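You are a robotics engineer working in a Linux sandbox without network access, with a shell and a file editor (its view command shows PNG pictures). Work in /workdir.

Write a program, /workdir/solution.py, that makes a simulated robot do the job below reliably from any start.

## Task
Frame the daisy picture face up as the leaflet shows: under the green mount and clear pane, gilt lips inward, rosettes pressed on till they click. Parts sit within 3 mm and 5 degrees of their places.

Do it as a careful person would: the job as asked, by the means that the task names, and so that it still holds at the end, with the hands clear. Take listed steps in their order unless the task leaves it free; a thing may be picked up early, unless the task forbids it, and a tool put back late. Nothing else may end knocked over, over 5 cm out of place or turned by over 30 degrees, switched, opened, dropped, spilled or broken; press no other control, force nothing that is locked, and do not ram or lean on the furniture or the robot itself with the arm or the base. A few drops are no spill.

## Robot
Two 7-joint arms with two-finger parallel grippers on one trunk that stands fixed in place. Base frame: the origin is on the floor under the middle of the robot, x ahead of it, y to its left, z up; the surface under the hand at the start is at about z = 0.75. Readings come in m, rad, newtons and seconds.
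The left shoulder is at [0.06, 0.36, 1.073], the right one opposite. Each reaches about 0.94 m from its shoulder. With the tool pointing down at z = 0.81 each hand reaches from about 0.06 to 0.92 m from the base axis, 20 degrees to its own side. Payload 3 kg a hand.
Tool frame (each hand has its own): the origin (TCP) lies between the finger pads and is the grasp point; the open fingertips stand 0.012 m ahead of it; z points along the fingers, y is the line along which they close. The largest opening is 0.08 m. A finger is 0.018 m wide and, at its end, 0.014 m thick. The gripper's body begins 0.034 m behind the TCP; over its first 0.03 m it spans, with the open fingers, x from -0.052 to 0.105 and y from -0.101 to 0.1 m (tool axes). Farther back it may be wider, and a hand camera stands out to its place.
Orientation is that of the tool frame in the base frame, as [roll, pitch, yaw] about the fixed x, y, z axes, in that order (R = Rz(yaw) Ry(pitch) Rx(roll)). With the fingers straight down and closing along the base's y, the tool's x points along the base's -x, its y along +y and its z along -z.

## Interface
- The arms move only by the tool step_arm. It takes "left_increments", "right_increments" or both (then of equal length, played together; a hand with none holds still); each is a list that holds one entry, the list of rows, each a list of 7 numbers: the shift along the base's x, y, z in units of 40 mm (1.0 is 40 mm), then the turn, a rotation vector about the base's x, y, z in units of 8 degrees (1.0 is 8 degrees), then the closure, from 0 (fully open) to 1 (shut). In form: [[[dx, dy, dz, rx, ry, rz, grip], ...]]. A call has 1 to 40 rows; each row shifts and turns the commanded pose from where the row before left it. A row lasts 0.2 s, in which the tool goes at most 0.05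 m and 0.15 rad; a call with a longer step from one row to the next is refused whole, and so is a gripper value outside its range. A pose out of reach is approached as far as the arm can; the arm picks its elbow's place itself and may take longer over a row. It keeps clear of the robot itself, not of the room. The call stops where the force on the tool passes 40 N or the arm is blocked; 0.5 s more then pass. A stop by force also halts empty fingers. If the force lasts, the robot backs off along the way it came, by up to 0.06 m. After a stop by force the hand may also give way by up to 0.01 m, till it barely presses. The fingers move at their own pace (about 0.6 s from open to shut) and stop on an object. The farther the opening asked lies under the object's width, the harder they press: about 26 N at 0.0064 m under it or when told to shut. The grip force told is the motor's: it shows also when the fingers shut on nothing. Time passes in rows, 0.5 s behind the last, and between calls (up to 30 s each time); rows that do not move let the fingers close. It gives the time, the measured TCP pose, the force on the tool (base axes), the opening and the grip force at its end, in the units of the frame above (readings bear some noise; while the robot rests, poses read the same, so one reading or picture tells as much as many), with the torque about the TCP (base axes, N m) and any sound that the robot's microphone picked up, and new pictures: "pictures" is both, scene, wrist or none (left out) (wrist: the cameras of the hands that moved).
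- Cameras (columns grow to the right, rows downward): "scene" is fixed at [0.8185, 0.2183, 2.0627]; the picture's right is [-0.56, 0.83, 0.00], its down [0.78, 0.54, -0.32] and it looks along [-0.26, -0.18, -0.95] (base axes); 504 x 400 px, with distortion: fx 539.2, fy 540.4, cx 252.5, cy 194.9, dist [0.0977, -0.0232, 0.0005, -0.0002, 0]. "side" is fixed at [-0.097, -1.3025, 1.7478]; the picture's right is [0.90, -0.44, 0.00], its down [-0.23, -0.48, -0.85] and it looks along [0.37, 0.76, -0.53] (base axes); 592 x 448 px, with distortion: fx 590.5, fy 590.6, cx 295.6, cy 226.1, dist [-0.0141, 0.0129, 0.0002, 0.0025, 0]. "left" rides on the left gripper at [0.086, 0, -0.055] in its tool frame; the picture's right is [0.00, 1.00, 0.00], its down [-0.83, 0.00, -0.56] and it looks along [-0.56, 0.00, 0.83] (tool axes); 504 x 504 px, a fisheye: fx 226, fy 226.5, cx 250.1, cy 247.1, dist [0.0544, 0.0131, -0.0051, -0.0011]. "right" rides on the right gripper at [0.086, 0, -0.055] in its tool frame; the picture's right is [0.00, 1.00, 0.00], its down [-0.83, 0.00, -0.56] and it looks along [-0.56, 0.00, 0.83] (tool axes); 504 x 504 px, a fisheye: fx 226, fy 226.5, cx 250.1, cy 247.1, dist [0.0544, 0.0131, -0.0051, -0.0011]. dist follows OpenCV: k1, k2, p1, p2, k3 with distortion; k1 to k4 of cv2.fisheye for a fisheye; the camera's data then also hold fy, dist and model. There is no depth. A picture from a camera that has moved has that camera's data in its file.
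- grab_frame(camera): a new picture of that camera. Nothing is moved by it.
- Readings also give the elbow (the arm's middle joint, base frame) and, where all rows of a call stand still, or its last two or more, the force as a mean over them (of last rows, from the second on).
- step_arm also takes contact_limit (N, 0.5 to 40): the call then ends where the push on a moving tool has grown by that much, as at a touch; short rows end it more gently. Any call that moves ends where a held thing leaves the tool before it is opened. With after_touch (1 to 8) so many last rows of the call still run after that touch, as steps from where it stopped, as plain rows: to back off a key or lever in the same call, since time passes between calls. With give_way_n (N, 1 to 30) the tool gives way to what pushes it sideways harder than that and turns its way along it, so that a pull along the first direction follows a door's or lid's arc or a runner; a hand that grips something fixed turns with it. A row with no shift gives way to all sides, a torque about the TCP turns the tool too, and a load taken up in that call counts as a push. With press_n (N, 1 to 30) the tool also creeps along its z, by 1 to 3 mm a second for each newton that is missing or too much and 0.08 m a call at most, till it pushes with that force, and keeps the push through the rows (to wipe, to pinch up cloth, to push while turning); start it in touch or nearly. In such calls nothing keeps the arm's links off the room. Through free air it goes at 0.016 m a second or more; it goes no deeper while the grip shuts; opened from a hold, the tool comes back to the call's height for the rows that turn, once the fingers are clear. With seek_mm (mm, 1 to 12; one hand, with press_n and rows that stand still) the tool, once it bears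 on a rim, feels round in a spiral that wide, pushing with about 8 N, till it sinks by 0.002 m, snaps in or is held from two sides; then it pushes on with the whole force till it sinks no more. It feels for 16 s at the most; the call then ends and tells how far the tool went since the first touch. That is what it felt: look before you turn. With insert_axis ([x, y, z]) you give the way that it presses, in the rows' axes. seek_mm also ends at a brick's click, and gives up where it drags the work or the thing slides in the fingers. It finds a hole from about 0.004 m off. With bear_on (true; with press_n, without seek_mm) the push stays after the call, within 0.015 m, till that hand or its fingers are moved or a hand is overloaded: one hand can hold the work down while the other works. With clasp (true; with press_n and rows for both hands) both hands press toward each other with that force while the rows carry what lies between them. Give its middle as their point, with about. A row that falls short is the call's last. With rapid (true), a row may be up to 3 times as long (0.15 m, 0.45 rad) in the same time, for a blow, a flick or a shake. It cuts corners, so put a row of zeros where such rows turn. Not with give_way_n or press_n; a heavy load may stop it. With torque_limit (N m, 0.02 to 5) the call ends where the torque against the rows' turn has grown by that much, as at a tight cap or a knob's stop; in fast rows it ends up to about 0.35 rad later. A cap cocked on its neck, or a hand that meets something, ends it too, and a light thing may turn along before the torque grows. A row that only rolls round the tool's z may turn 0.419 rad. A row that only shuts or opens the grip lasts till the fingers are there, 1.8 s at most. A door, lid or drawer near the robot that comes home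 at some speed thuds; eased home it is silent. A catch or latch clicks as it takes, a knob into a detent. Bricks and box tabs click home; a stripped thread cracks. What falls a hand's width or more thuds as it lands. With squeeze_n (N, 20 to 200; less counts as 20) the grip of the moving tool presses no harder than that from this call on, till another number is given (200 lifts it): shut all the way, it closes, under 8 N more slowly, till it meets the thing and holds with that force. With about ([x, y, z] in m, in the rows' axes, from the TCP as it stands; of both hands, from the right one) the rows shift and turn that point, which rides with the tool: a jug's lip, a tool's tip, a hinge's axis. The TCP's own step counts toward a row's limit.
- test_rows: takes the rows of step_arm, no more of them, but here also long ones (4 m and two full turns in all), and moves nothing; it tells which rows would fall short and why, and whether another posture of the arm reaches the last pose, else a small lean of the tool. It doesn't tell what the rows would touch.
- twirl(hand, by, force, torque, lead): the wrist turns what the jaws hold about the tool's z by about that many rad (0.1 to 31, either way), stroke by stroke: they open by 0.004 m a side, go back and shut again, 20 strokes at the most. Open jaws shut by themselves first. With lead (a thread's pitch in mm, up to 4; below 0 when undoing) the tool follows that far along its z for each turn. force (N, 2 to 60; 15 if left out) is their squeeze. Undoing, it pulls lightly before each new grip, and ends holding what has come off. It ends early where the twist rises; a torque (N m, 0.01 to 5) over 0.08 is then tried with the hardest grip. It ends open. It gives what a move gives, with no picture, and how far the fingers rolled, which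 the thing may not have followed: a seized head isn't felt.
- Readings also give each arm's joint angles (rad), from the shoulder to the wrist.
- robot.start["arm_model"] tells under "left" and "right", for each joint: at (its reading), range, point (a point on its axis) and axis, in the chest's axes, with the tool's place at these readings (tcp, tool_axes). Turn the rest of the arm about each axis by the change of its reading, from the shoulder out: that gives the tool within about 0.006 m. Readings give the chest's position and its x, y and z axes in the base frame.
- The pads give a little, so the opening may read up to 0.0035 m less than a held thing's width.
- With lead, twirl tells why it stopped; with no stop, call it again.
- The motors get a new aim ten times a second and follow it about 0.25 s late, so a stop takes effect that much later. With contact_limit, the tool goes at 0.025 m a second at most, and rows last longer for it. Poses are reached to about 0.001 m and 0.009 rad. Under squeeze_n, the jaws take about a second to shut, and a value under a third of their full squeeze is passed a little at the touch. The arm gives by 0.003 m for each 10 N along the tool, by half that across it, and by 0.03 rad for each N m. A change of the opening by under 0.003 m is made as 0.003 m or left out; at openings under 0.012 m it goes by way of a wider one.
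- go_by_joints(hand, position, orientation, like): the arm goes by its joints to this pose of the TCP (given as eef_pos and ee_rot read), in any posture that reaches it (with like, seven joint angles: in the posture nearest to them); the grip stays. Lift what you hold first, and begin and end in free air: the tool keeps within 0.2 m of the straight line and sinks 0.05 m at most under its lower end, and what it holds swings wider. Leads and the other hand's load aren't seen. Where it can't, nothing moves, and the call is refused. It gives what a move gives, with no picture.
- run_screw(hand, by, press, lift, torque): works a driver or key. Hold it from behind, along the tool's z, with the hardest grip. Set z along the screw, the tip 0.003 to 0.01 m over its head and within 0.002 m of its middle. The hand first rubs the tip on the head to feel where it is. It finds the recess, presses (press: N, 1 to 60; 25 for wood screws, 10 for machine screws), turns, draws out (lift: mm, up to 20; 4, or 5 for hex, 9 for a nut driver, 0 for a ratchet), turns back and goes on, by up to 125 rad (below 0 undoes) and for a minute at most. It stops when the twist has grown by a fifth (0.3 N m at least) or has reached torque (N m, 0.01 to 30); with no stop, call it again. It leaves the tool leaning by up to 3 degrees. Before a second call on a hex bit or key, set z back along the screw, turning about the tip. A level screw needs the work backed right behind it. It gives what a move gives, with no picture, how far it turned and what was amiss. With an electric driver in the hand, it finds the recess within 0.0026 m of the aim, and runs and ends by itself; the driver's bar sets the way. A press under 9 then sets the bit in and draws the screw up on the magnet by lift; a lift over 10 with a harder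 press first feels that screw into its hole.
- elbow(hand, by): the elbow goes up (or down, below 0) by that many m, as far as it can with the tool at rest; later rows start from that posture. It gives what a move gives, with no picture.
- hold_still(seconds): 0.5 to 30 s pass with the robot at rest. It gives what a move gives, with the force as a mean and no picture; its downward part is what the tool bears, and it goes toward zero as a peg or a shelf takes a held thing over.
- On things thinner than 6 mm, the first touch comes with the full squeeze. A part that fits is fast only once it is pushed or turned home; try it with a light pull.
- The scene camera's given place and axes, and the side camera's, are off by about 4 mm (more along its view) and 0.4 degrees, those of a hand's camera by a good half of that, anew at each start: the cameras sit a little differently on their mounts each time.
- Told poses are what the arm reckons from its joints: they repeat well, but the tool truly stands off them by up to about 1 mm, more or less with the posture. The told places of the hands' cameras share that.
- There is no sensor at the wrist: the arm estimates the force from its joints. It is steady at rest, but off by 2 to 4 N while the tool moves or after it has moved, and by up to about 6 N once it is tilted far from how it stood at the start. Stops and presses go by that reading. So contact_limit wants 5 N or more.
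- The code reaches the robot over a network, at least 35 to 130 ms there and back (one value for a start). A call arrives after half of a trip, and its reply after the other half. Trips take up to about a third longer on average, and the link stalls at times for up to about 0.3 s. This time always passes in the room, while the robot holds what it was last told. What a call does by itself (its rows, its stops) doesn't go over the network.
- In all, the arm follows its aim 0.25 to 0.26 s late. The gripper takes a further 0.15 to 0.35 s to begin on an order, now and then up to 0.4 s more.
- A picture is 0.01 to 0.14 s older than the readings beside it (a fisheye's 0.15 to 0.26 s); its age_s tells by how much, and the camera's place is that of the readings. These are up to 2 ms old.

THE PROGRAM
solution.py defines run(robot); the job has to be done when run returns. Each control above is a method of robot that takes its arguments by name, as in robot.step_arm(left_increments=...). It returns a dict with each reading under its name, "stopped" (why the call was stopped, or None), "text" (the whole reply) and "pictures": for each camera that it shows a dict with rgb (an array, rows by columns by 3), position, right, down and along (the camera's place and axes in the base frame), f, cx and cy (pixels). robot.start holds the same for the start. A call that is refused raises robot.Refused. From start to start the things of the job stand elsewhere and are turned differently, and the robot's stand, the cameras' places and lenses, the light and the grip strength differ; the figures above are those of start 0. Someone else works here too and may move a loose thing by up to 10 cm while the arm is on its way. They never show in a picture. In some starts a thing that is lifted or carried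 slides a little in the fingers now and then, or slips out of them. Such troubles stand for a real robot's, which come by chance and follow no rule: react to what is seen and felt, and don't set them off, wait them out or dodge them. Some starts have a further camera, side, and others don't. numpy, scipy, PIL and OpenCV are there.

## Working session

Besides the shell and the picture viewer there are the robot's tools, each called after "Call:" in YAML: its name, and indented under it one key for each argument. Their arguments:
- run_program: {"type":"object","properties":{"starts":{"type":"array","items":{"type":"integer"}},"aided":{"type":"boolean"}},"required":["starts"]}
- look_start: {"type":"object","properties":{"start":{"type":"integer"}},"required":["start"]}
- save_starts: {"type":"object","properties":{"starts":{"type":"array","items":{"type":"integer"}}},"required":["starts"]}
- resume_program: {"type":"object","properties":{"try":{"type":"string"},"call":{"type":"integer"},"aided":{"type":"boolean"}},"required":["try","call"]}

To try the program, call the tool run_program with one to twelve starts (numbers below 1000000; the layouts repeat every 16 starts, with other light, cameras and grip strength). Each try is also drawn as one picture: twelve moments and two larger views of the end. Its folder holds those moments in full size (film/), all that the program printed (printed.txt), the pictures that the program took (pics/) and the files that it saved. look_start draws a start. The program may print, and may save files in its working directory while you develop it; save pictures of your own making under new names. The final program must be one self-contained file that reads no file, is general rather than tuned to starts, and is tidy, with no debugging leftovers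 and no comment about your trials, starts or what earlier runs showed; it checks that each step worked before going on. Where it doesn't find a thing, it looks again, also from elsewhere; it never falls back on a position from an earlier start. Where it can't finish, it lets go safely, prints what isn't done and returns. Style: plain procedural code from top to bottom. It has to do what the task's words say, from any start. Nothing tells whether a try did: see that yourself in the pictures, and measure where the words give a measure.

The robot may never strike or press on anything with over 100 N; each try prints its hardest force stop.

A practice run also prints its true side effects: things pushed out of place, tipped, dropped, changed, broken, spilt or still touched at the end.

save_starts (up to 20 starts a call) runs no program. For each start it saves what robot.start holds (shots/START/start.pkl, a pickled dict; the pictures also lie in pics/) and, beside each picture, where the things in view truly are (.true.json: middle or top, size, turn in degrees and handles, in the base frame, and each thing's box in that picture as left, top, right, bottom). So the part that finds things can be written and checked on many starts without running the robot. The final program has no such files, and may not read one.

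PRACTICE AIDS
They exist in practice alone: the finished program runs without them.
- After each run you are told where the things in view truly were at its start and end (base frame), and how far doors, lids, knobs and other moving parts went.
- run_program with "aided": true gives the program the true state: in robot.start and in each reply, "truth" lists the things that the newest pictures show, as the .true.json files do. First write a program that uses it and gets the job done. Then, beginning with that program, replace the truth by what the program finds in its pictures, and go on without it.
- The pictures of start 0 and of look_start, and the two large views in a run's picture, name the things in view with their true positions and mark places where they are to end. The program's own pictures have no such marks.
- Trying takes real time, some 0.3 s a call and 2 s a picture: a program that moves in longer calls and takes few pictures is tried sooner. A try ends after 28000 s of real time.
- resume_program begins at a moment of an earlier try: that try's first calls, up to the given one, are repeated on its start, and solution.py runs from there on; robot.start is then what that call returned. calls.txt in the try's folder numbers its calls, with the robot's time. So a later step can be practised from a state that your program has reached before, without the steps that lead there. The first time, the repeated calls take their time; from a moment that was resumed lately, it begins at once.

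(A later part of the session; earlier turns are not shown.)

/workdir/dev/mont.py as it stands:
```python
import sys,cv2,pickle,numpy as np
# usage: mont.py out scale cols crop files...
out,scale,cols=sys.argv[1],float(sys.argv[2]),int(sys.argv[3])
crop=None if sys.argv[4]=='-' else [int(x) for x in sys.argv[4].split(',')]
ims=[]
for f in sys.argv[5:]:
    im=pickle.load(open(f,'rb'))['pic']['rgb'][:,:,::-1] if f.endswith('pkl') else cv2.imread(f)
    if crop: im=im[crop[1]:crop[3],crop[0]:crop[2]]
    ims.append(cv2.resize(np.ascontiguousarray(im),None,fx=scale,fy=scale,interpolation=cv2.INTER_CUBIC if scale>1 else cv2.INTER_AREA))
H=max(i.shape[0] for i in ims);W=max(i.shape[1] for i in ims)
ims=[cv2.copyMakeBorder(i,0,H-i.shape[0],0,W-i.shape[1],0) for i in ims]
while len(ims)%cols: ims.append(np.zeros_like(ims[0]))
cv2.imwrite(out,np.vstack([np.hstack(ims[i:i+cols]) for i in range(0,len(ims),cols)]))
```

Call:
run_program:
  starts: [108,109,110,111,112,113,114,115,116,117,118,122]

```text
start 108: the program ran to its end; ended at 1560 s after 892 calls; force stops 0; side effects: none; picture: runs/021_start108/film.png
truly, at the start (base frame, m): frame back middle [0.525, -0.08, 0.775], turned -90.0 degrees; finished daisy picture middle [0.515, 0.119, 0.851], turned 90.0 degrees; window mount middle [0.515, 0.174, 0.851], turned -90.0 degrees; acrylic pane middle [0.515, 0.219, 0.851], turned 90.0 degrees; long frame rail middle [0.645, -0.37, 0.769], turned 41.0 degrees; long frame rail middle [0.525, -0.315, 0.769], turned -90.0 degrees; short frame rail middle [0.456, -0.354, 0.769], turned 78.0 degrees; short frame rail middle [0.344, -0.314, 0.757], turned -90.0 degrees; corner rosette middle [0.391, 0.104, 0.768], turned -76.0 degrees; corner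 rosette middle [0.349, -0.037, 0.765], turned 59.0 degrees; corner rosette middle [0.359, -0.121, 0.768], turned -110.0 degrees; corner rosette middle [0.479, -0.22, 0.768], turned 52.0 degrees; leaflet middle [0.772, -0.08, 0.895], turned -90.0 degrees; framing drawing board middle [0.615, -0.08, 0.773], turned -90.0 degrees
truly, at the end (base frame, m): frame back middle [0.525, -0.079, 0.775], turned -90.0 degrees; finished daisy picture middle [0.525, -0.08, 0.769], turned -90.0 degrees; window mount middle [0.525, -0.08, 0.771], turned -90.0 degrees; acrylic pane middle [0.525, -0.078, 0.773], turned -90.0 degrees; long frame rail middle [0.456, -0.079, 0.775], turned 90.0 degrees; long frame rail middle [0.594, -0.079, 0.775], turned -90.0 degrees; short frame rail middle [0.525, -0.168, 0.775], turned 180.0 degrees; short frame rail middle [0.344, -0.314, 0.757], turned -90.0 degrees; corner rosette middle [0.391, 0.104, 0.768], turned -76.0 degrees; corner rosette middle [0.349, -0.037, 0.765], turned 58.0 degrees; corner rosette middle [0.359, -0.121, 0.768], turned -110.0 degrees; corner rosette middle [0.479, -0.22, 0.768], turned 52.0 degrees; daisy card set middle [0.64, -0.757, 0.759], turned -93.0 degrees
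Setback: the fingers did not shut on the short rail
Setback: the fingers did not shut on the short rail
Setback: the fingers did not shut on the short rail
Setback: the fingers did not shut on the short rail
Setback: the fingers did not shut on the short rail
Setback: the fingers did not shut on the short rail
Setback: the fingers did not shut on the short rail
Setback: the fingers did not shut on the short rail
Setback: the fingers did not shut on the short rail
Setback: the fingers did not shut on the short rail
Setback: the fingers did not shut on the short rail
Setback: the fingers did not shut on the short rail
Setback: the fingers did not shut on the short rail
Not put in place: short rail, rosette, rosette, rosette, rosette

start 109: the program ran to its end; ended at 1671 s after 872 calls; force stops 0; side effects: fr rosette1 on the floor; picture: runs/021_start109/film.png
truly, at the start (base frame, m): frame back middle [0.575, 0.07, 0.775], turned -90.0 degrees; finished daisy picture middle [0.565, 0.269, 0.851], turned 90.0 degrees; window mount middle [0.565, 0.324, 0.851], turned -90.0 degrees; acrylic pane middle [0.565, 0.369, 0.851], turned 90.0 degrees; long frame rail middle [0.724, -0.193, 0.769], turned -11.0 degrees; long frame rail middle [0.575, -0.165, 0.769], turned -90.0 degrees; short frame rail middle [0.463, -0.067, 0.769], turned 10.0 degrees; short frame rail middle [0.465, -0.165, 0.769], turned -90.0 degrees; corner rosette middle [0.424, 0.338, 0.768], turned 156.0 degrees; corner rosette middle [0.398, -0.221, 0.764], turned 67.0 degrees; corner rosette middle [0.619, -0.126, 0.768], turned -85.0 degrees; corner rosette middle [0.409, -0.17, 0.768], turned -22.0 degrees; framing drawing board middle [0.665, 0.07, 0.773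], turned -90.0 degrees; leaflet middle [0.822, 0.07, 0.895], turned -90.0 degrees
truly, at the end (base frame, m): frame back middle [0.57, 0.055, 0.775], turned -90.0 degrees; finished daisy picture middle [0.57, 0.055, 0.769], turned -90.0 degrees; window mount middle [0.571, 0.054, 0.771], turned -90.0 degrees; acrylic pane middle [0.57, 0.055, 0.773], turned -90.0 degrees; long frame rail middle [0.501, 0.055, 0.775], turned 90.0 degrees; long frame rail middle [0.639, 0.055, 0.775], turned -90.0 degrees; short frame rail middle [0.57, -0.034, 0.775], turned -180.0 degrees; short frame rail middle [0.57, 0.144, 0.775], turned 0.0 degrees; corner rosette middle [0.5, 0.144, 0.789], turned 147.0 degrees; corner rosette middle [0.685, -0.436, 0.006], turned -58.0 degrees; corner rosette middle [0.64, -0.035, 0.789], turned -71.0 degrees; corner rosette middle [0.501, -0.035, 0.789], turned -13.0 degrees; daisy card set middle [0.69, -0.607, 0.759], turned -93.0 degrees
truly, parts that move: teal gift box left front ear turns from 90 (shut) to 0 (open) degrees: 0 at the start, 0 to 0 on the way, 0 at the end
Setback: the part slipped out of the fingers
Setback: the part slipped out of the fingers
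Setback: the mount does not lie flat in the pocket
Setback: the part slipped out of the fingers
Setback: the rosette is not where it was seen
Setback: there is no way to take a rosette
Setback: there is no way to take a rosette
Setback: there is no way to take a rosette
Setback: there is no way to take a rosette
Setback: there is no way to take a rosette
Setback: there is no way to take a rosette
Setback: there is no way to take a rosette
Setback: there is no way to take a rosette
Not put in place: rosette

start 110: the program ran to its end; ended at 866 s after 488 calls; force stops 1, the hardest at 40 N; side effects: none; picture: runs/021_start110/film.png
truly, at the start (base frame, m): frame back middle [0.475, -0.03, 0.775], turned -90.0 degrees; finished daisy picture middle [0.465, 0.169, 0.851], turned 90.0 degrees; window mount middle [0.465, 0.224, 0.851], turned -90.0 degrees; acrylic pane middle [0.465, 0.269, 0.851], turned 90.0 degrees; long frame rail middle [0.573, -0.34, 0.769], turned 77.0 degrees; long frame rail middle [0.467, -0.22, 0.769], turned 84.0 degrees; short frame rail middle [0.42, -0.265, 0.769], turned -90.0 degrees; short frame rail middle [0.348, -0.279, 0.769], turned -123.0 degrees; corner rosette middle [0.32, 0.176, 0.768], turned 114.0 degrees; corner rosette middle [0.341, 0.002, 0.768], turned -90.0 degrees; corner rosette middle [0.296, -0.038, 0.763], turned 109.0 degrees; corner rosette middle [0.334, -0.1, 0.768], turned 6.0 degrees; leaflet middle [0.722, -0.03, 0.895], turned -90.0 degrees; framing drawing board middle [0.565, -0.03, 0.773], turned -90.0 degrees
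truly, at the end (base frame, m): frame back middle [0.476, -0.032, 0.775], turned -90.0 degrees; finished daisy picture middle [0.476, -0.032, 0.769], turned -90.0 degrees; window mount middle [0.476, -0.032, 0.771], turned -90.0 degrees; acrylic pane middle [0.476, -0.032, 0.773], turned -90.0 degrees; long frame rail middle [0.545, -0.032, 0.775], turned -90.0 degrees; long frame rail middle [0.407, -0.032, 0.775], turned 90.0 degrees; short frame rail middle [0.476, -0.121, 0.775], turned 180.0 degrees; short frame rail middle [0.476, 0.057, 0.775], turned 0.0 degrees; corner rosette middle [0.545, 0.058, 0.789], turned 115.0 degrees; corner rosette middle [0.406, 0.058, 0.789], turned -90.0 degrees; corner rosette middle [0.545, -0.121, 0.789], turned 61.0 degrees; corner rosette middle [0.406, -0.121, 0.789], turned 6.0 degrees; daisy card set middle [0.59, -0.707, 0.759], turned -93.0 degrees; red paint tin middle [0.69, -0.707, 0.76], turned -87.0 degrees; teal gift box left front ear middle [0.609, -0.809, 0.751], turned to 0.0 degrees (shut 90.0, open 0.0)
truly, parts that move: teal gift box left front ear turns from 90 (shut) to 0 (open) degrees: 0 at the start, 0 to 0 on the way, 0 at the end
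Setback: the left hand was stopped: stopped in row 1 (left hand): the force on the tool passed its limit at 40 N (the readings are from after the stop); the commanded pose is now the measured one
The picture is framed.

start 111: the program ran to its end; ended at 779 s after 451 calls; force stops 0; side effects: none; picture: runs/021_start111/film.png
truly, at the start (base frame, m): frame back middle [0.675, -0.03, 0.775], turned -90.0 degrees; finished daisy picture middle [0.665, 0.169, 0.851], turned 90.0 degrees; window mount middle [0.665, 0.224, 0.851], turned -90.0 degrees; acrylic pane middle [0.665, 0.269, 0.851], turned 90.0 degrees; long frame rail middle [0.73, -0.265, 0.769], turned -90.0 degrees; long frame rail middle [0.675, -0.265, 0.769], turned -90.0 degrees; short frame rail middle [0.571, -0.207, 0.769], turned -19.0 degrees; short frame rail middle [0.559, -0.327, 0.769], turned 91.0 degrees; corner rosette middle [0.518, 0.056, 0.768], turned 85.0 degrees; corner rosette middle [0.498, 0.008, 0.764], turned -157.0 degrees; corner rosette middle [0.51, -0.087, 0.768], turned 148.0 degrees; corner rosette middle [0.626, -0.276, 0.768], turned 12.0 degrees; framing drawing board middle [0.765, -0.03, 0.773], turned -90.0 degrees
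truly, at the end (base frame, m): frame back middle [0.675, -0.03, 0.775], turned -91.0 degrees; finished daisy picture middle [0.676, -0.031, 0.769], turned -91.0 degrees; window mount middle [0.676, -0.031, 0.771], turned -91.0 degrees; acrylic pane middle [0.676, -0.029, 0.773], turned -91.0 degrees; long frame rail middle [0.744, -0.031, 0.775], turned -91.0 degrees; long frame rail middle [0.606, -0.03, 0.775], turned 89.0 degrees; short frame rail middle [0.675, -0.119, 0.775], turned 179.0 degrees; short frame rail middle [0.677, 0.059, 0.775], turned -1.0 degrees; corner rosette middle [0.607, 0.06, 0.789], turned 81.0 degrees; corner rosette middle [0.746, 0.059, 0.789], turned -148.0 degrees; corner rosette middle [0.605, -0.119, 0.789], turned 150.0 degrees; corner rosette middle [0.744, -0.12, 0.789], turned 27.0 degrees
The picture is framed.

start 112: the program ran to its end; ended at 850 s after 486 calls; force stops 0; side effects: none; picture: runs/021_start112/film.png
truly, at the start (base frame, m): frame back middle [0.625, -0.03, 0.775], turned -90.0 degrees; finished daisy picture middle [0.615, 0.168, 0.851], turned 90.0 degrees; window mount middle [0.615, 0.224, 0.851], turned -90.0 degrees; acrylic pane middle [0.615, 0.268, 0.851], turned 90.0 degrees; long frame rail middle [0.68, -0.265, 0.769], turned -90.0 degrees; long frame rail middle [0.518, -0.358, 0.769], turned 176.0 degrees; short frame rail middle [0.563, -0.221, 0.769], turned -100.0 degrees; short frame rail middle [0.515, -0.265, 0.769], turned -90.0 degrees; corner rosette middle [0.446, 0.094, 0.763], turned -108.0 degrees; corner rosette middle [0.447, -0.066, 0.764], turned 141.0 degrees; corner rosette middle [0.634, -0.236, 0.768], turned 4.0 degrees; corner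 rosette middle [0.467, -0.182, 0.768], turned 103.0 degrees; framing drawing board middle [0.715, -0.03, 0.773], turned -90.0 degrees; leaflet middle [0.872, -0.03, 0.895], turned -90.0 degrees
truly, at the end (base frame, m): frame back middle [0.626, -0.029, 0.775], turned -89.0 degrees; finished daisy picture middle [0.625, -0.03, 0.769], turned -89.0 degrees; window mount middle [0.626, -0.03, 0.771], turned -89.0 degrees; acrylic pane middle [0.626, -0.029, 0.773], turned -89.0 degrees; long frame rail middle [0.695, -0.028, 0.775], turned -89.0 degrees; long frame rail middle [0.557, -0.03, 0.775], turned 91.0 degrees; short frame rail middle [0.627, -0.118, 0.775], turned -179.0 degrees; short frame rail middle [0.624, 0.06, 0.775], turned 1.0 degrees; corner rosette middle [0.694, 0.061, 0.789], turned -126.0 degrees; corner rosette middle [0.555, 0.059, 0.789], turned 166.0 degrees; corner rosette middle [0.696, -0.118, 0.789], turned 15.0 degrees; corner rosette middle [0.557, -0.12, 0.789], turned 105.0 degrees
Setback: the rosette is not where it was seen
The picture is framed.

start 113: the program ran to its end; ended at 882 s after 524 calls; force stops 2, the hardest at 40 N; side effects: none; picture: runs/021_start113/film.png
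truly, at the start (base frame, m): frame back middle [0.525, 0.02, 0.775], turned -90.0 degrees; finished daisy picture middle [0.515, 0.219, 0.851], turned 90.0 degrees; window mount middle [0.515, 0.274, 0.851], turned -90.0 degrees; acrylic pane middle [0.515, 0.319, 0.851], turned 90.0 degrees; long frame rail middle [0.649, -0.228, 0.769], turned 171.0 degrees; long frame rail middle [0.545, -0.119, 0.769], turned 4.0 degrees; short frame rail middle [0.47, -0.215, 0.769], turned -90.0 degrees; short frame rail middle [0.381, -0.194, 0.769], turned 125.0 degrees; corner rosette middle [0.365, 0.166, 0.768], turned 109.0 degrees; corner rosette middle [0.349, 0.069, 0.765], turned -86.0 degrees; corner rosette middle [0.367, -0.007, 0.768], turned -172.0 degrees; corner rosette middle [0.375, -0.075, 0.768], turned -132.0 degrees; leaflet middle [0.772, 0.02, 0.895], turned -90.0 degrees; framing drawing board middle [0.615, 0.02, 0.773], turned -90.0 degrees
truly, at the end (base frame, m): frame back middle [0.525, 0.021, 0.775], turned -90.0 degrees; finished daisy picture middle [0.525, 0.02, 0.769], turned -90.0 degrees; window mount middle [0.525, 0.02, 0.771], turned -90.0 degrees; acrylic pane middle [0.526, 0.021, 0.773], turned -90.0 degrees; long frame rail middle [0.594, 0.02, 0.775], turned -90.0 degrees; long frame rail middle [0.456, 0.02, 0.775], turned 90.0 degrees; short frame rail middle [0.526, -0.068, 0.775], turned 180.0 degrees; short frame rail middle [0.526, 0.11, 0.775], turned 0.0 degrees; corner rosette middle [0.456, 0.11, 0.789], turned 107.0 degrees; corner rosette middle [0.595, 0.11, 0.789], turned -69.0 degrees; corner rosette middle [0.595, -0.069, 0.789], turned -157.0 degrees; corner rosette middle [0.456, -0.069, 0.789], turned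 -131.0 degrees; daisy card set middle [0.64, -0.657, 0.759], turned -93.0 degrees; teal gift box left front ear middle [0.659, -0.759, 0.751], turned to 0.0 degrees (shut 90.0, open 0.0)
truly, parts that move: teal gift box left front ear turns from 90 (shut) to 0 (open) degrees: 0 at the start, 0 to 0 on the way, 0 at the end
Setback: the right hand was stopped: stopped in row 1 (right hand): the force on the tool passed its limit at 40 N (the readings are from after the stop); the commanded pose is now the measured one
Setback: the fingers did not shut on the rosette
The picture is framed.

start 114: the program ran to its end; ended at 767 s after 453 calls; force stops 0; side effects: none; picture: runs/021_start114/film.png
truly, at the start (base frame, m): frame back middle [0.625, 0.07, 0.775], turned -90.0 degrees; finished daisy picture middle [0.615, 0.268, 0.851], turned 90.0 degrees; window mount middle [0.615, 0.324, 0.851], turned -90.0 degrees; acrylic pane middle [0.615, 0.368, 0.851], turned 90.0 degrees; long frame rail middle [0.758, -0.207, 0.769], turned 10.0 degrees; long frame rail middle [0.625, -0.165, 0.769], turned -90.0 degrees; short frame rail middle [0.57, -0.165, 0.769], turned -90.0 degrees; short frame rail middle [0.499, -0.224, 0.769], turned -69.0 degrees; corner rosette middle [0.496, 0.241, 0.768], turned 113.0 degrees; corner rosette middle [0.495, -0.019, 0.768], turned -104.0 degrees; corner rosette middle [0.464, 0.048, 0.768], turned 47.0 degrees; corner rosette middle [0.676, -0.108, 0.768], turned 127.0 degrees; framing drawing board middle [0.715, 0.07, 0.773], turned -90.0 degrees; leaflet middle [0.872, 0.07, 0.895], turned -90.0 degrees
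truly, at the end (base frame, m): frame back middle [0.626, 0.07, 0.775], turned -91.0 degrees; finished daisy picture middle [0.625, 0.069, 0.769], turned -91.0 degrees; window mount middle [0.625, 0.069, 0.771], turned -91.0 degrees; acrylic pane middle [0.626, 0.07, 0.773], turned -91.0 degrees; long frame rail middle [0.557, 0.071, 0.775], turned 89.0 degrees; long frame rail middle [0.694, 0.069, 0.775], turned -91.0 degrees; short frame rail middle [0.625, -0.019, 0.775], turned 179.0 degrees; short frame rail middle [0.627, 0.159, 0.775], turned -1.0 degrees; corner rosette middle [0.557, 0.16, 0.789], turned 113.0 degrees; corner rosette middle [0.555, -0.019, 0.789], turned -105.0 degrees; corner rosette middle [0.696, 0.158, 0.789], turned 62.0 degrees; corner rosette middle [0.694, -0.021, 0.789], turned 122.0 degrees
Setback: the part slipped out of the fingers
The picture is framed.

start 115: the program ran to its end; ended at 736 s after 432 calls; force stops 0; side effects: none; picture: runs/021_start115/film.png
truly, at the start (base frame, m): frame back middle [0.525, 0.07, 0.775], turned -90.0 degrees; finished daisy picture middle [0.515, 0.268, 0.851], turned 90.0 degrees; window mount middle [0.515, 0.324, 0.851], turned -90.0 degrees; acrylic pane middle [0.515, 0.368, 0.851], turned 90.0 degrees; long frame rail middle [0.628, -0.239, 0.769], turned 20.0 degrees; long frame rail middle [0.525, -0.165, 0.769], turned -90.0 degrees; short frame rail middle [0.457, -0.152, 0.769], turned -124.0 degrees; short frame rail middle [0.361, -0.208, 0.769], turned 107.0 degrees; corner rosette middle [0.396, 0.233, 0.768], turned 26.0 degrees; corner rosette middle [0.384, -0.022, 0.768], turned -180.0 degrees; corner rosette middle [0.464, -0.067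, 0.768], turned 86.0 degrees; corner rosette middle [0.347, -0.114, 0.763], turned -151.0 degrees; framing drawing board middle [0.615, 0.07, 0.773], turned -90.0 degrees; leaflet middle [0.772, 0.07, 0.895], turned -90.0 degrees
truly, at the end (base frame, m): frame back middle [0.524, 0.071, 0.775], turned -90.0 degrees; finished daisy picture middle [0.524, 0.07, 0.769], turned -90.0 degrees; window mount middle [0.524, 0.07, 0.771], turned -90.0 degrees; acrylic pane middle [0.525, 0.07, 0.773], turned -90.0 degrees; long frame rail middle [0.455, 0.071, 0.775], turned 90.0 degrees; long frame rail middle [0.593, 0.071, 0.775], turned -90.0 degrees; short frame rail middle [0.524, -0.018, 0.775], turned 180.0 degrees; short frame rail middle [0.524, 0.16, 0.775], turned 0.0 degrees; corner rosette middle [0.455, 0.16, 0.789], turned 26.0 degrees; corner rosette middle [0.593, -0.019, 0.789], turned -164.0 degrees; corner rosette middle [0.454, -0.019, 0.789], turned 72.0 degrees; corner rosette middle [0.594, 0.16, 0.789], turned -127.0 degrees; daisy card set middle [0.64, -0.607, 0.759], turned -93.0 degrees; teal gift box left front ear middle [0.659, -0.71, 0.751], turned to 0.0 degrees (shut 90.0, open 0.0); red paint tin middle [0.74, -0.607, 0.76], turned -87.0 degrees
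truly, parts that move: teal gift box left front ear turns from 90 (shut) to 0 (open) degrees: 0 at the start, 0 to 0 on the way, 0 at the end
The picture is framed.

start 116: the program ran to its end; ended at 824 s after 476 calls; force stops 0; side effects: none; picture: runs/021_start116/film.png
truly, at the start (base frame, m): frame back middle [0.575, -0.08, 0.775], turned -90.0 degrees; finished daisy picture middle [0.565, 0.119, 0.851], turned 90.0 degrees; window mount middle [0.565, 0.174, 0.851], turned -90.0 degrees; acrylic pane middle [0.565, 0.219, 0.851], turned 90.0 degrees; long frame rail middle [0.645, -0.342, 0.769], turned 94.0 degrees; long frame rail middle [0.565, -0.342, 0.769], turned 88.0 degrees; short frame rail middle [0.514, -0.298, 0.769], turned -77.0 degrees; short frame rail middle [0.465, -0.315, 0.769], turned -90.0 degrees; corner rosette middle [0.461, 0.282, 0.756], turned -51.0 degrees; corner rosette middle [0.434, -0.06, 0.768], turned -176.0 degrees; corner rosette middle [0.417, -0.321, 0.768], turned 166.0 degrees; corner rosette middle [0.398, -0.123, 0.764], turned 106.0 degrees; framing drawing board middle [0.665, -0.08, 0.773], turned -90.0 degrees; leaflet middle [0.822, -0.08, 0.895], turned -90.0 degrees
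truly, at the end (base frame, m): frame back middle [0.575, -0.079, 0.775], turned -89.0 degrees; finished daisy picture middle [0.574, -0.079, 0.769], turned -89.0 degrees; window mount middle [0.574, -0.079, 0.771], turned -89.0 degrees; acrylic pane middle [0.574, -0.078, 0.773], turned -89.0 degrees; long frame rail middle [0.505, -0.079, 0.775], turned 90.0 degrees; long frame rail middle [0.644, -0.078, 0.775], turned -89.0 degrees; short frame rail middle [0.576, -0.168, 0.775], turned -180.0 degrees; short frame rail middle [0.574, 0.01, 0.775], turned 1.0 degrees; corner rosette middle [0.643, 0.011, 0.789], turned -77.0 degrees; corner rosette middle [0.504, 0.01, 0.789], turned -176.0 degrees; corner rosette middle [0.506, -0.169, 0.789], turned -178.0 degrees; corner rosette middle [0.645, -0.168, 0.789], turned 98.0 degrees
Setback: the part slipped out of the fingers
The picture is framed.

start 117: the program ran to its end; ended at 778 s after 458 calls; force stops 0; side effects: none; picture: runs/021_start117/film.png
truly, at the start (base frame, m): frame back middle [0.625, -0.08, 0.775], turned -90.0 degrees; finished daisy picture middle [0.615, 0.119, 0.851], turned 90.0 degrees; window mount middle [0.615, 0.174, 0.851], turned -90.0 degrees; acrylic pane middle [0.615, 0.219, 0.851], turned 90.0 degrees; long frame rail middle [0.693, -0.289, 0.769], turned -104.0 degrees; long frame rail middle [0.628, -0.387, 0.769], turned -83.0 degrees; short frame rail middle [0.568, -0.394, 0.769], turned 100.0 degrees; short frame rail middle [0.496, -0.359, 0.769], turned -116.0 degrees; corner rosette middle [0.649, 0.28, 0.756], turned 25.0 degrees; corner rosette middle [0.449, -0.2, 0.765], turned -2.0 degrees; corner rosette middle [0.512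, -0.192, 0.768], turned 90.0 degrees; corner rosette middle [0.557, -0.25, 0.768], turned 162.0 degrees; framing drawing board middle [0.715, -0.08, 0.773], turned -90.0 degrees; leaflet middle [0.872, -0.08, 0.895], turned -90.0 degrees
truly, at the end (base frame, m): frame back middle [0.626, -0.08, 0.775], turned -90.0 degrees; finished daisy picture middle [0.626, -0.08, 0.769], turned -90.0 degrees; window mount middle [0.626, -0.08, 0.771], turned -90.0 degrees; acrylic pane middle [0.626, -0.08, 0.773], turned -90.0 degrees; long frame rail middle [0.557, -0.08, 0.775], turned 90.0 degrees; long frame rail middle [0.695, -0.08, 0.775], turned -90.0 degrees; short frame rail middle [0.626, -0.169, 0.775], turned -180.0 degrees; short frame rail middle [0.626, 0.009, 0.775], turned 0.0 degrees; corner rosette middle [0.695, 0.01, 0.789], turned -5.0 degrees; corner rosette middle [0.556, 0.01, 0.789], turned 16.0 degrees; corner rosette middle [0.556, -0.169, 0.789], turned 90.0 degrees; corner rosette middle [0.695, -0.169, 0.789], turned 162.0 degrees
The picture is framed.

start 118: the program ran to its end; ended at 1303 s after 694 calls; force stops 0; side effects: none; picture: runs/021_start118/film.png
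truly, at the start (base frame, m): frame back middle [0.525, 0.07, 0.775], turned -90.0 degrees; finished daisy picture middle [0.515, 0.269, 0.851], turned 90.0 degrees; window mount middle [0.515, 0.324, 0.851], turned -90.0 degrees; acrylic pane middle [0.515, 0.369, 0.851], turned 90.0 degrees; long frame rail middle [0.638, -0.241, 0.769], turned 76.0 degrees; long frame rail middle [0.525, -0.165, 0.769], turned -90.0 degrees; short frame rail middle [0.47, -0.165, 0.769], turned -90.0 degrees; short frame rail middle [0.415, -0.165, 0.769], turned -90.0 degrees; corner rosette middle [0.654, 0.416, 0.756], turned -40.0 degrees; corner rosette middle [0.391, 0.102, 0.768], turned -90.0 degrees; corner rosette middle [0.356, 0.029, 0.768], turned 116.0 degrees; corner rosette middle [0.382, -0.064, 0.768], turned -60.0 degrees; leaflet middle [0.772, 0.07, 0.895], turned -90.0 degrees; framing drawing board middle [0.615, 0.07, 0.773], turned -90.0 degrees
truly, at the end (base frame, m): frame back middle [0.524, 0.071, 0.775], turned -90.0 degrees; finished daisy picture middle [0.525, 0.071, 0.769], turned -90.0 degrees; window mount middle [0.525, 0.07, 0.771], turned -90.0 degrees; acrylic pane middle [0.525, 0.072, 0.773], turned -90.0 degrees; long frame rail middle [0.455, 0.071, 0.775], turned 90.0 degrees; long frame rail middle [0.593, 0.071, 0.775], turned -90.0 degrees; short frame rail middle [0.524, -0.018, 0.775], turned 180.0 degrees; short frame rail middle [0.524, 0.16, 0.775], turned 0.0 degrees; corner rosette middle [0.594, 0.16, 0.789], turned -86.0 degrees; corner rosette middle [0.455, 0.161, 0.789], turned -90.0 degrees; corner rosette middle [0.594, -0.019, 0.789], turned 130.0 degrees; corner rosette middle [0.455, -0.018, 0.789], turned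 -60.0 degrees; daisy card set middle [0.64, -0.607, 0.759], turned -93.0 degrees; teal gift box left front ear middle [0.659, -0.709, 0.751], turned to 0.0 degrees (shut 90.0, open 0.0)
truly, parts that move: teal gift box left front ear turns from 90 (shut) to 0 (open) degrees: 0 at the start, 0 to 0 on the way, 0 at the end
Setback: the part slipped out of the fingers
Setback: there is no way to take the fallen sheet
Setback: the mount does not lie flat in the pocket
Setback: the part slipped out of the fingers
Setback: the sheet does not show in the fingers
Setback: the long rail is not where it was seen
The picture is framed.

start 122: the program ran to its end; ended at 728 s after 416 calls; force stops 0; side effects: none; picture: runs/021_start122/film.png
truly, at the start (base frame, m): frame back middle [0.625, 0.02, 0.775], turned -90.0 degrees; finished daisy picture middle [0.615, 0.219, 0.851], turned 90.0 degrees; window mount middle [0.615, 0.274, 0.851], turned -90.0 degrees; acrylic pane middle [0.615, 0.319, 0.851], turned 90.0 degrees; long frame rail middle [0.727, -0.206, 0.769], turned 89.0 degrees; long frame rail middle [0.625, -0.215, 0.769], turned -90.0 degrees; short frame rail middle [0.459, -0.215, 0.769], turned 76.0 degrees; short frame rail middle [0.554, -0.224, 0.769], turned 47.0 degrees; corner rosette middle [0.625, 0.389, 0.756], turned -14.0 degrees; corner rosette middle [0.491, 0.052, 0.768], turned -90.0 degrees; corner rosette middle [0.491, -0.011, 0.768], turned -90.0 degrees; corner rosette middle [0.487, -0.125, 0.768], turned -111.0 degrees; framing drawing board middle [0.715, 0.02, 0.773], turned -90.0 degrees; leaflet middle [0.872, 0.02, 0.895], turned -90.0 degrees
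truly, at the end (base frame, m): frame back middle [0.624, 0.02, 0.775], turned -90.0 degrees; finished daisy picture middle [0.623, 0.019, 0.769], turned -90.0 degrees; window mount middle [0.623, 0.019, 0.771], turned -90.0 degrees; acrylic pane middle [0.623, 0.021, 0.773], turned -90.0 degrees; long frame rail middle [0.555, 0.019, 0.775], turned 90.0 degrees; long frame rail middle [0.693, 0.02, 0.775], turned -90.0 degrees; short frame rail middle [0.623, 0.109, 0.775], turned 0.0 degrees; short frame rail middle [0.624, -0.069, 0.775], turned -180.0 degrees; corner rosette middle [0.693, 0.11, 0.789], turned -44.0 degrees; corner rosette middle [0.554, 0.109, 0.789], turned -90.0 degrees; corner rosette middle [0.554, -0.07, 0.789], turned -89.0 degrees; corner rosette middle [0.693, -0.069, 0.789], turned -108.0 degrees
The picture is framed.
```

```bash
cd /workdir; grep -v "follow\|  free" runs/021_start109/log.txt | cut -c1-170 | head -90
```

```text
  29.8   felt 1.1
  29.8 frame right [576.2, 69.2, 768.9] -0.12 [0.0, 0.2, 0.1]
  66.0   felt -0.5
  66.0 frame left [575.3, 70.0, 768.6] 0.17 [-0.5, -1.0, 1.0]
  75.6 racked ([-10.0, 198.2, 83.0], np.float64(90.9))
  84.9    TEXT take_from_rack ['stopped in row 5 (left hand): the held thing left the tool; the commanded pose is now the measured one']
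  84.9 RAISE move Setback('the part slipped out of the fingers')
 103.5 racked ([-9.7, 201.0, 83.0], np.float64(88.8))
 123.8   sheet in hand 1.00 [-0.0, -0.4, 0.1] [-0.  -0.  -0.1] [2.1, -1.1, 0.3]
 156.3   felt 0.5
 163.8   felt 0.4
 172.4 racked ([-10.3, 253.1, 83.0], np.float64(86.7))
 184.6    TEXT bring_to_pocket ['stopped in row 4 (left hand): the held thing left the tool; the commanded pose is now the measured one']
 184.6 RAISE move Setback('the part slipped out of the fingers')
 200.8 racked ([-10.8, 254.0, 83.0], np.float64(86.2))
 222.7   sheet in hand 0.67 [0.9, 3.6, -0.0] [-0.   0.  -0.1] [1.5, -0.9, 0.3]
 230.2    touch stand_in_pocket [0.2, 1.5, 1.4] [3.4, -2.0, 2.2]
 258.1   felt 6.8
 266.1   felt 9.4
 266.1 RAISE next_step Setback('the mount does not lie flat in the pocket')
 291.4 racked False
 301.8   fallen 0.87 0.60 [0.2, 3.2, 12.9] [-0.3  0.3  3.6]
 312.0   nudge left [-31.7, 32.0, 0.0] -90
 349.8    touch slide [-0.1, 0.2, 7.3] [-0.1, -1.3, 0.8]
 354.1    TEXT slide ['heard: thud']
 375.6   fallen 0.91 0.61 [-10.2, 7.4, 11.8] [-5.6  5.3 -0.6]
 387.7   nudge left [-24.9, 2.4, 0.0] 174
 405.7    touch slide [0.3, 1.4, 8.6] [2.0, 0.3, 0.8]
 432.2   fallen 0.90 0.61 [-15.7, 9.3, 11.8] [-9.5  5.5 -0.8]
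 444.0   pinch right 90 [ 9.0e+01 -5.0e-02  1.0e+00  5.6e+01  1.2e-02] [ 81.   1. -28.]
 458.1   jam 11.1 vs 19.0 [0.5, -0.3, 3.2]
 458.9    TEXT take_fallen ['stopped in row 3 (right hand): the held thing left the tool; the commanded pose is now the measured one']
 458.9 RAISE move Setback('the part slipped out of the fingers')
 482.8 racked False
 492.4   fallen 0.96 0.54 [0.4, -0.4, 5.1] [ 0.8 -0.3 -0.1]
 492.4   fallen 0.95 0.54 [0.4, -0.4, 4.8] [ 0.8 -0.3 -0.2]
 492.4   fallen 0.96 0.54 [0.4, -0.4, 5.1] [ 0.8 -0.3 -0.1]
 508.6   fallen 0.91 0.55 [0.4, -0.5, 3.9] [ 0.8 -0.3 -0.2]
 508.6   fallen 0.92 0.55 [0.4, -0.5, 3.9] [ 0.8 -0.3 -0.2]
 508.6   fallen 0.92 0.55 [0.4, -0.5, 3.9] [ 0.8 -0.3 -0.2]
 532.1   felt 0.0
 540.0   felt -0.2
 548.5 racked ([-10.9, 296.3, 83.0], np.float64(91.1))
 568.4   sheet in hand 0.89 [0.1, -0.6, 0.1] [-0.   0.  -0.1] [1.8, -0.8, 0.3]
 601.2   felt -0.1
 609.0   felt -0.1
 677.4 survey 
         long rail [-0.8, -236.0, 1.0] yaw 90 lean 0 sh 0.95 
         long rail [149.1, -264.3, 1.0] yaw 169 lean 0 sh 0.80 
         short rail [-110.8, -235.0, 1.0] yaw 90 lean 0 sh 0.91 
         short rail [-112.4, -137.1, 1.0] yaw -169 lean 0 sh 0.88 
         rosette [43.4, -197.0, -0.0] yaw 0 lean 0 sh 0.99 
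         rosette [-166.4, -239.9, -0.0] yaw 0 lean 0 sh 0.98 
         rosette [-151.5, 267.5, 0.0] yaw -0 lean 0 sh 0.96 
         rosette [-155.7, -143.0, 4.9] yaw 6 lean 19 sh 0.64
 709.4 close right long rail [-0.5, -234.6, 1.0] yaw 90 lean 0 sh 0.97
 709.4 PLAN put_on right long rail (0.069, 0, 0.007, 90) [0.0, 0.0, 7.5] 90 0
 723.3   held [-0.6, -0.6, 7.7] vs plan [-0.6, -0.6, -0.5] [-0.  -0.4  0. ]
 745.0   felt -0.3
 756.5 close right long rail [148.8, -263.3, 1.0] yaw 169 lean 0 sh 0.93
 756.5 PLAN put_on right long rail (-0.069, 0, 0.007, -90) [-59.3, 12.0, 7.5] 349 102
 774.3   held [-60.4, -0.7, 8.9] vs plan [0.1, -0.7, 0.8] [-180.     0.6    0. ]
 795.7   felt -0.0
 813.7 close left short rail [-113.8, -137.0, 1.0] yaw -169 lean 0 sh 0.88
 813.7 PLAN put_on left short rail (0, -0.089, 0.007, 0) [0.0, 0.0, 7.5] -169 170
 831.5   held [-0.1, -0.5, 6.5] vs plan [-0.1, -0.5, -1.1] [0.1 0.2 0. ]
 853.5   felt 0.5
 862.8 close left short rail [-111.8, -234.2, 1.0] yaw 90 lean 0 sh 0.94
 862.8 PLAN put_on left short rail (0, 0.089, 0.007, 180) [0.0, 0.0, 7.5] 270 91
 879.1   held [0.7, -0.5, 6.0] vs plan [0.7, -0.5, -0.5] [-1.8e+02  1.0e-01  0.0e+00]
 900.1   felt -0.2
 907.9 close left rosette [41.6, -196.2, 0.0] yaw 0 lean 0 sh 1.00
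 907.9 PLAN put_on left rosette (0.07, -0.09, 0.021, 0) [0.0, 0.0, 8.5] 301 15
 925.5   held [0.0, -0.1, 9.6] vs plan [0.0, -0.1, 0.1] [0. 0. 0.]
 932.3    TEXT press_rosette ['heard: snap']
 932.3    touch press_rosette [0.1, 0.5, 1.5] [0.6, 0.0, -1.0]
 944.0   felt -0.5
 956.3 close left rosette [-168.2, -237.8, -0.0] yaw 0 lean 0 sh 1.00
 956.3 PLAN put_on left rosette (-0.07, -0.09, 0.021, 0) [0.0, 0.0, 8.5] 121 15
 970.5   held [-0.0, 0.8, 8.1] vs plan [-0.0, 0.8, -0.7] [0. 0. 0.]
 977.1    touch press_rosette [0.2, 0.2, 2.9] [0.6, -0.3, 3.4]
 979.1    TEXT press_rosette ['the left tool went since the first touch: [-0.0001, 0.0001, -0.0015]', 'heard: snap', 'stopped in row 5 (left hand): it sank and bears agai
 990.4   felt -0.9
1010.2 close right rosette [-149.4, 267.5, -0.0] yaw -0 lean 0 sh 1.00
1010.2 PLAN put_on right rosette (-0.07, 0.09, 0.021, 0) [0.0, 0.0, 8.5] 61 -15
1023.5   held [-0.0, -1.3, 7.9] vs plan [-0.0, -1.3, -1.0] [ 0. -0. -0.]
1029.6    touch press_rosette [0.0, 0.1, 7.2] [-0.1, 0.1, 0.4]
1032.5    TEXT press_rosette ['the right tool went since the first touch: [-0.0001, -0.0012, -0.0066]', 'heard: snap', 'stopped in row 5 (right hand): it sank and bears a
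1044.4   felt -1.2
1052.9 RAISE look_at_part Setback('the rosette is not where it was seen')
```

```bash
cd /workdir && for s in 110 113; do echo == $s; grep -v "follow" runs/021_start$s/log.txt | grep -B5 -A3 RAISE | cut -c1-190; done; for s in 114 116; do echo == $s; grep -v "follow\|  free" runs/021_start$s/log.txt | grep -B2 -A12 RAISE | cut -c1-150; done
```

```text
== 110
 748.2 close left rosette [-180.3, -4.3, -3.7] yaw 4 lean 13 sh 1.00
 748.2 PLAN lay_down left rosette None [0.0, 0.0, 11.2] 144 0
 758.5    free pick_up [0.4, -0.3, 0.4] [-0.2, -1.1, 0.1]
 761.9    free pick_up [-0.7, 0.3, -0.5] [1.9, -2.4, 0.6]
 763.0    TEXT set_opening ['stopped in row 1 (left hand): the force on the tool passed its limit at 40 N (the readings are from after the ']
 763.0 RAISE lay_down Setback('the left hand was stopped: stopped in row 1 (left hand): the force on the tool passed its limit at 40 N (the readings are from after the stop); the commanded p
 809.7 survey 
         rosette [-186.6, -1.2, -9.9] yaw -179 lean 11 sh 0.95
 821.8 close right rosette [-187.7, -0.8, -12.0] yaw -179 lean 0 sh 0.90
== 113
 478.8 close right short rail [-142.4, -213.2, 1.0] yaw -55 lean 0 sh 0.87
 478.8 PLAN put_on right short rail (0, 0.089, 0.007, 180) [0.0, 0.0, 7.5] 125 -125
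 483.0    free pick_up [-0.2, -0.1, 0.1] [-1.5, -0.3, 1.3]
 486.4    free pick_up [0.2, -0.1, -0.2] [-2.0, 0.5, 3.3]
 487.4    TEXT set_opening ['stopped in row 1 (right hand): the force on the tool passed its limit at 40 N (the readings are from after the']
 487.4 RAISE put_on Setback('the right hand was stopped: stopped in row 1 (right hand): the force on the tool passed its limit at 40 N (the readings are from after the stop); the commanded p
 488.3    TEXT withdraw ['stopped in row 2 (right hand): the force on the tool passed its limit at 40 N (the readings are from after the']
 488.3    touch withdraw [0.0, 0.0, 13.2] [-1.5, -0.1, 4.1]
 529.5 survey 
--
 624.1   felt -0.8
 640.6 close left rosette [-161.7, 143.9, -0.0] yaw 0 lean 0 sh 0.57
 640.6 PLAN put_on left rosette (-0.07, 0.09, 0.021, 0) [0.0, 0.0, 8.5] 45 0
 645.6    free pick_up [0.4, 0.3, 0.4] [-0.9, 3.1, 0.5]
 648.8    free pick_up [-0.1, -0.1, 1.1] [-0.8, 1.6, 1.8]
 651.1 RAISE put_on Setback('the fingers did not shut on the rosette')
 689.2 survey 
         rosette [-176.3, 47.2, -3.9] yaw 101 lean 41 sh 0.99 
         rosette [-157.8, -28.5, 0.0] yaw -0 lean 0 sh 0.99 
== 114
 366.6 PLAN put_on right long rail (-0.069, 0, 0.007, -90) [-9.9, -1.8, 7.5] 10 80
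 377.9    TEXT pick_up ['stopped in row 4 (right hand): the held thing left the tool; the commanded pose is now the measured one']
 377.9 RAISE move Setback('the part slipped out of the fingers')
 417.3 survey 
         long rail [132.2, -277.8, 1.0] yaw -170 lean 0 sh 0.85 
         short rail [-127.3, -293.8, 1.0] yaw 111 lean 0 sh 0.95 
         short rail [-56.4, -234.7, 1.0] yaw 90 lean 0 sh 0.87 
         rosette [-161.9, -21.2, -0.0] yaw 0 lean 0 sh 0.96 
         rosette [-129.7, 172.0, -0.0] yaw -0 lean 0 sh 0.95 
         rosette [49.6, -177.8, -0.0] yaw -0 lean 0 sh 0.94 
         rosette [-130.8, -89.1, -0.0] yaw 0 lean 0 sh 0.89
 433.3 close right long rail [131.7, -278.2, 1.0] yaw -170 lean 0 sh 0.97
 433.3 PLAN put_on right long rail (-0.069, 0, 0.007, -90) [-9.9, -1.7, 7.5] 10 81
 450.9   held [-8.3, -0.9, 8.8] vs plan [1.8, -0.9, 0.7] [179.8   0.   -0. ]
 472.1   felt 0.5
== 116
 374.9 PLAN put_on right long rail (0.069, 0, 0.007, 90) [-1.1, -30.2, 7.5] -92 -178
 387.4    TEXT carry ['stopped in row 6 (right hand): the held thing left the tool; the commanded pose is now the measured one']
 387.4 RAISE move Setback('the part slipped out of the fingers')
 429.0 survey 
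         long rail [-1.6, -190.6, 1.0] yaw -92 lean 0 sh 0.96 
         short rail [-110.8, -234.6, 1.0] yaw 90 lean 0 sh 0.98 
         short rail [-61.9, -217.6, 1.0] yaw 103 lean 0 sh 0.91 
         rosette [-141.7, 20.2, -0.0] yaw 0 lean 0 sh 1.00 
         rosette [-176.8, -42.8, -4.0] yaw 180 lean 44 sh 1.00 
         rosette [-158.4, -240.7, -0.0] yaw 0 lean 0 sh 1.00 
         rosette [-115.2, 361.8, -12.0] yaw 0 lean 0 sh 0.97
 446.2 close right long rail [-2.2, -191.4, 0.4] yaw -92 lean 4 sh 0.91
 446.2 PLAN put_on right long rail (0.069, 0, 0.007, 90) [0.0, 0.0, 7.1] -92 -178
 465.8   held [-0.4, -0.8, 6.3] vs plan [-0.4, -0.8, -1.0] [-0.1 -0.1 -4.4]
 488.0   felt -0.3
```

```bash
cd /workdir && grep -v "follow\|  free" runs/021_start109/log.txt | cut -c1-170 | sed -n '90,125p'; echo; grep -v "follow\|  free" runs/021_start118/log.txt | cut -c1-170 | sed -n '5,62p'; echo; grep -v "follow" runs/021_start108/log.txt | cut -c1-170 | grep -B6 -m2 RAISE; grep -c PLAN runs/021_start108/log.txt;  grep PLAN runs/021_start108/log.txt | tail -13
```

```text
1052.9 RAISE look_at_part Setback('the rosette is not where it was seen')
1134.5 survey
1134.5 RAISE next_step Setback('there is no way to take a rosette')
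1221.2 survey
1221.2 RAISE next_step Setback('there is no way to take a rosette')
1303.6 survey
1303.6 RAISE next_step Setback('there is no way to take a rosette')
1390.2 survey
1390.2 RAISE next_step Setback('there is no way to take a rosette')
1475.0 survey
1475.0 RAISE next_step Setback('there is no way to take a rosette')
1526.1 survey 
         rosette [75.6, -99.4, 18.0] yaw -179 lean 10 sh 0.95
1547.8 close left rosette [75.6, -99.5, 18.1] yaw -179 lean 0 sh 0.97
1547.8 RAISE next_step Setback('there is no way to take a rosette')
1593.9 survey 
         rosette [-76.5, 96.3, 18.7] yaw -92 lean 6 sh 0.96
1613.4 close left rosette [-75.3, 96.8, 17.6] yaw -92 lean 0 sh 0.88
1613.4 RAISE next_step Setback('there is no way to take a rosette')
1659.4 survey 
         rosette [-73.4, -85.1, 7.3] yaw 0 lean 30 sh 0.56
1659.4 RAISE next_step Setback('there is no way to take a rosette')
1670.7 END ['rosette']

  72.0 racked ([-10.5, 198.5, 83.0], np.float64(91.1))
  91.2   sheet in hand 1.00 [-0.5, -0.7, 0.1] [-0.  0.  0.] [0.1, -0.0, -0.1]
 121.7   felt 0.4
 129.2   felt 0.1
 137.8 racked ([-11.5, 253.8, 83.0], np.float64(86.9))
 149.4    TEXT bring_to_pocket ['stopped in row 4 (left hand): the held thing left the tool; the commanded pose is now the measured one']
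 149.4 RAISE move Setback('the part slipped out of the fingers')
 169.8 racked False
 179.0   fallen 0.98 0.99 [-35.1, 202.7, 20.9] [  4.  -11.2   9.1]
 186.9 RAISE next_step Setback('there is no way to take the fallen sheet')
 232.3 racked False
 242.2   fallen 0.97 0.99 [-35.1, 203.0, 20.6] [  4.  -10.9   9.2]
 250.4   nudge left [-44.9, -3.1, 0.0] -84
 279.1    touch slide [0.8, 0.1, 4.5] [-2.5, 0.3, 1.8]
 304.3   fallen 0.91 0.99 [-45.5, 199.2, 13.3] [-0.   0.1 12.9]
 316.3   pinch right 90 [9.0e+01 5.0e-02 1.0e+00 5.6e+01 1.8e-02] [ 90. -13. -34.]
 331.9   jam 9.0 vs 28.7 [-0.2, -1.0, 0.5]
 336.9   swung 2.0
 346.2   sheet in hand 0.82 [1.1, -2.7, -0.1] [-0.  0. -2.] [0.1, 0.2, 0.1]
 391.7   felt 1.6
 398.8   felt 12.3
 398.8 RAISE next_step Setback('the mount does not lie flat in the pocket')
 421.9 racked False
 432.0   fallen 0.75 0.58 [-3.3, -0.6, 11.0] [-2.9  3.6  0.2]
 441.5   nudge left [-25.0, 1.3, 0.0] 177
 460.4    touch slide [0.4, -0.5, 8.1] [-2.9, 0.8, 2.5]
 487.3   fallen 0.94 0.68 [-23.9, -0.8, 12.1] [-1.6  6.1 -0.6]
 500.1   pinch right 90 [9.0e+01 0.0e+00 1.0e+00 5.6e+01 1.2e-02] [ 88.   1. -28.]
 513.2   jam 11.4 vs 19.0 [-1.4, -0.7, -0.2]
 514.4    TEXT take_fallen ['stopped in row 5 (right hand): the held thing left the tool; the commanded pose is now the measured one']
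 514.4 RAISE move Setback('the part slipped out of the fingers')
 537.2 racked False
 548.0   fallen 0.94 0.62 [-3.5, -1.2, 11.5] [-1.5  2.4  0. ]
 557.2   nudge left [-25.0, 0.6, 0.0] -1
 571.6    touch slide [0.3, -0.6, 6.2] [-3.5, 0.6, 1.3]
 593.0   fallen 0.96 0.65 [-25.6, -1.4, 12.1] [-0.7  6.1 -0.3]
 602.3   pinch left 90 [ 9.0e+01  0.0e+00 -1.0e+00  5.6e+01  1.2e-02] [-91.  -0.  28.]
 616.0   jam 11.3 vs 19.0 [-0.3, 3.8, 0.3]
 620.8   swung 1.4
 628.2   sheet in hand 0.95 [2.6, -0.8, -0.0] [0.  0.  0.1] [0.4, 0.7, -0.1]
 663.6   felt -0.7
 671.2   felt -0.6
 690.5 racked ([-11.5, 298.4, 83.0], np.float64(90.9))
 711.2   sheet in hand 0.52 [3.9, -18.1, 0.0] [ 0.  -0.   2.4] [0.7, 0.6, -0.1]
 713.4   sheet in hand 0.52 [1.1, 0.1, -0.0] [0. 0. 0.] [1.3, 0.1, -0.1]
 717.1 RAISE next_step Setback('the sheet does not show in the fingers')
 719.2    touch withdraw [0.6, 0.8, 119.0] [-2.9, 4.8, 2.4]
 744.0 racked False
 753.2   fallen 0.97 0.41 [0.0, 0.0, 5.7] [-0.  -0.4 -0. ]
 753.2   fallen 0.98 0.41 [0.1, 0.0, 5.8] [-0.  -0.3 -0. ]
 753.2   fallen 0.97 0.41 [0.1, 0.0, 5.8] [-0.  -0.2 -0. ]
 767.1   fallen 0.98 0.41 [0.3, -0.6, 4.9] [ 0.  -0.1  0.4]
 767.1   fallen 0.98 0.41 [0.3, -0.6, 4.9] [ 0.  -0.1  0.4]
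 767.1   fallen 0.98 0.41 [0.3, -0.6, 4.9] [ 0.  -0.   0.4]
 787.1   felt 0.1
 795.0   felt 0.2
 826.1 survey 
         long rail [-0.3, -234.4, 1.0] yaw 90 lean 0 sh 0.97 

 458.2   felt 0.3
 467.7 close right short rail [-180.2, -234.3, -5.0] yaw 90 lean 34 sh 0.90
 483.3 close left short rail [-181.4, -232.9, -7.0] yaw 90 lean 0 sh 0.79
 489.3 PLAN lay_down right short rail None [0.0, 0.0, 14.5] 90 0
 497.7    free pick_up [-0.3, 0.3, 0.1] [0.5, 0.5, 1.0]
 500.6    free pick_up [-0.1, -0.3, -0.0] [1.7, -0.5, 2.2]
 503.0 RAISE lay_down Setback('the fingers did not shut on the short rail')
--
         rosette [-164.9, -42.3, -0.0] yaw 0 lean 0 sh 0.87
 555.8 close right short rail [-178.9, -236.1, -5.1] yaw 90 lean 34 sh 0.89
 572.4 close left short rail [-180.9, -235.7, -11.0] yaw 90 lean 0 sh 0.70
 578.6 PLAN lay_down right short rail None [0.0, 0.0, 18.5] 90 0
 587.5    free pick_up [-0.3, -0.5, 0.6] [0.2, -0.8, 0.7]
 590.2    free pick_up [-0.1, -0.6, 0.2] [0.8, 0.1, 1.0]
 592.9 RAISE lay_down Setback('the fingers did not shut on the short rail')
16
 489.3 PLAN lay_down right short rail None [0.0, 0.0, 14.5] 90 0
 578.6 PLAN lay_down right short rail None [0.0, 0.0, 18.5] 90 0
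 656.1 PLAN lay_down left short rail None [0.0, 0.0, 18.3] 269 0
 729.2 PLAN lay_down left short rail None [0.0, 0.0, 18.5] 270 0
 820.1 PLAN lay_down right short rail None [0.0, 0.0, 18.5] 270 0
 915.7 PLAN lay_down right short rail None [0.0, 0.0, 16.4] 270 0
 980.4 PLAN lay_down right short rail None [-0.0, -13.5, 11.5] 270 0
1078.1 PLAN lay_down right short rail None [-0.6, -13.5, 18.5] 88 2
1168.3 PLAN lay_down right short rail None [-0.9, -20.2, 18.5] 88 2
1253.2 PLAN lay_down left short rail None [-0.6, -13.5, 18.5] 267 2
1343.6 PLAN lay_down right short rail None [0.9, 20.2, 18.5] 88 2
1444.7 PLAN lay_down left short rail None [0.4, 13.5, 18.5] 268 1
1538.6 PLAN lay_down right short rail None [0.1, 20.2, 17.4] 90 0
```

```bash
cd /workdir && ls runs/021_start109/*held_sheet* runs/021_start118/*held_sheet*; python3 dev/mont.py pics/m21.png 1 3 - runs/021_start109/*held_sheet*.pkl $(ls runs/021_start118/*held_sheet*.pkl | sed -n '2,4p'); grep -n "grab_frame" runs/021_start109/calls.txt | sed -n '10,18p'; grep "sheet in hand" runs/021_start*/log.txt runs/020*/log.txt | cut -c10-120 | awk '{print}' | sed 's/log.txt://; s/sheet in hand//' | column -t | cut -c1-110
```

```text
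runs/021_start109/012_look_at_held_sheet.pkl
runs/021_start109/018_look_at_held_sheet.pkl
runs/021_start109/050_look_at_held_sheet.pkl
runs/021_start118/009_look_at_held_sheet.pkl
runs/021_start118/033_look_at_held_sheet.pkl
runs/021_start118/060_look_at_held_sheet.pkl
runs/021_start118/063_look_at_held_sheet.pkl
runs/021_start118/064_look_at_held_sheet.pkl
52:52 96.2 s grab_frame
55:55 99.8 s grab_frame
58:58 103.6 s grab_frame
69:69 123.8 s grab_frame
91:91 168.1 s grab_frame
94:94 172.5 s grab_frame
106:106 193.8 s grab_frame
109:109 196.6 s grab_frame
112:112 200.8 s grab_framebash: column: command not found
```

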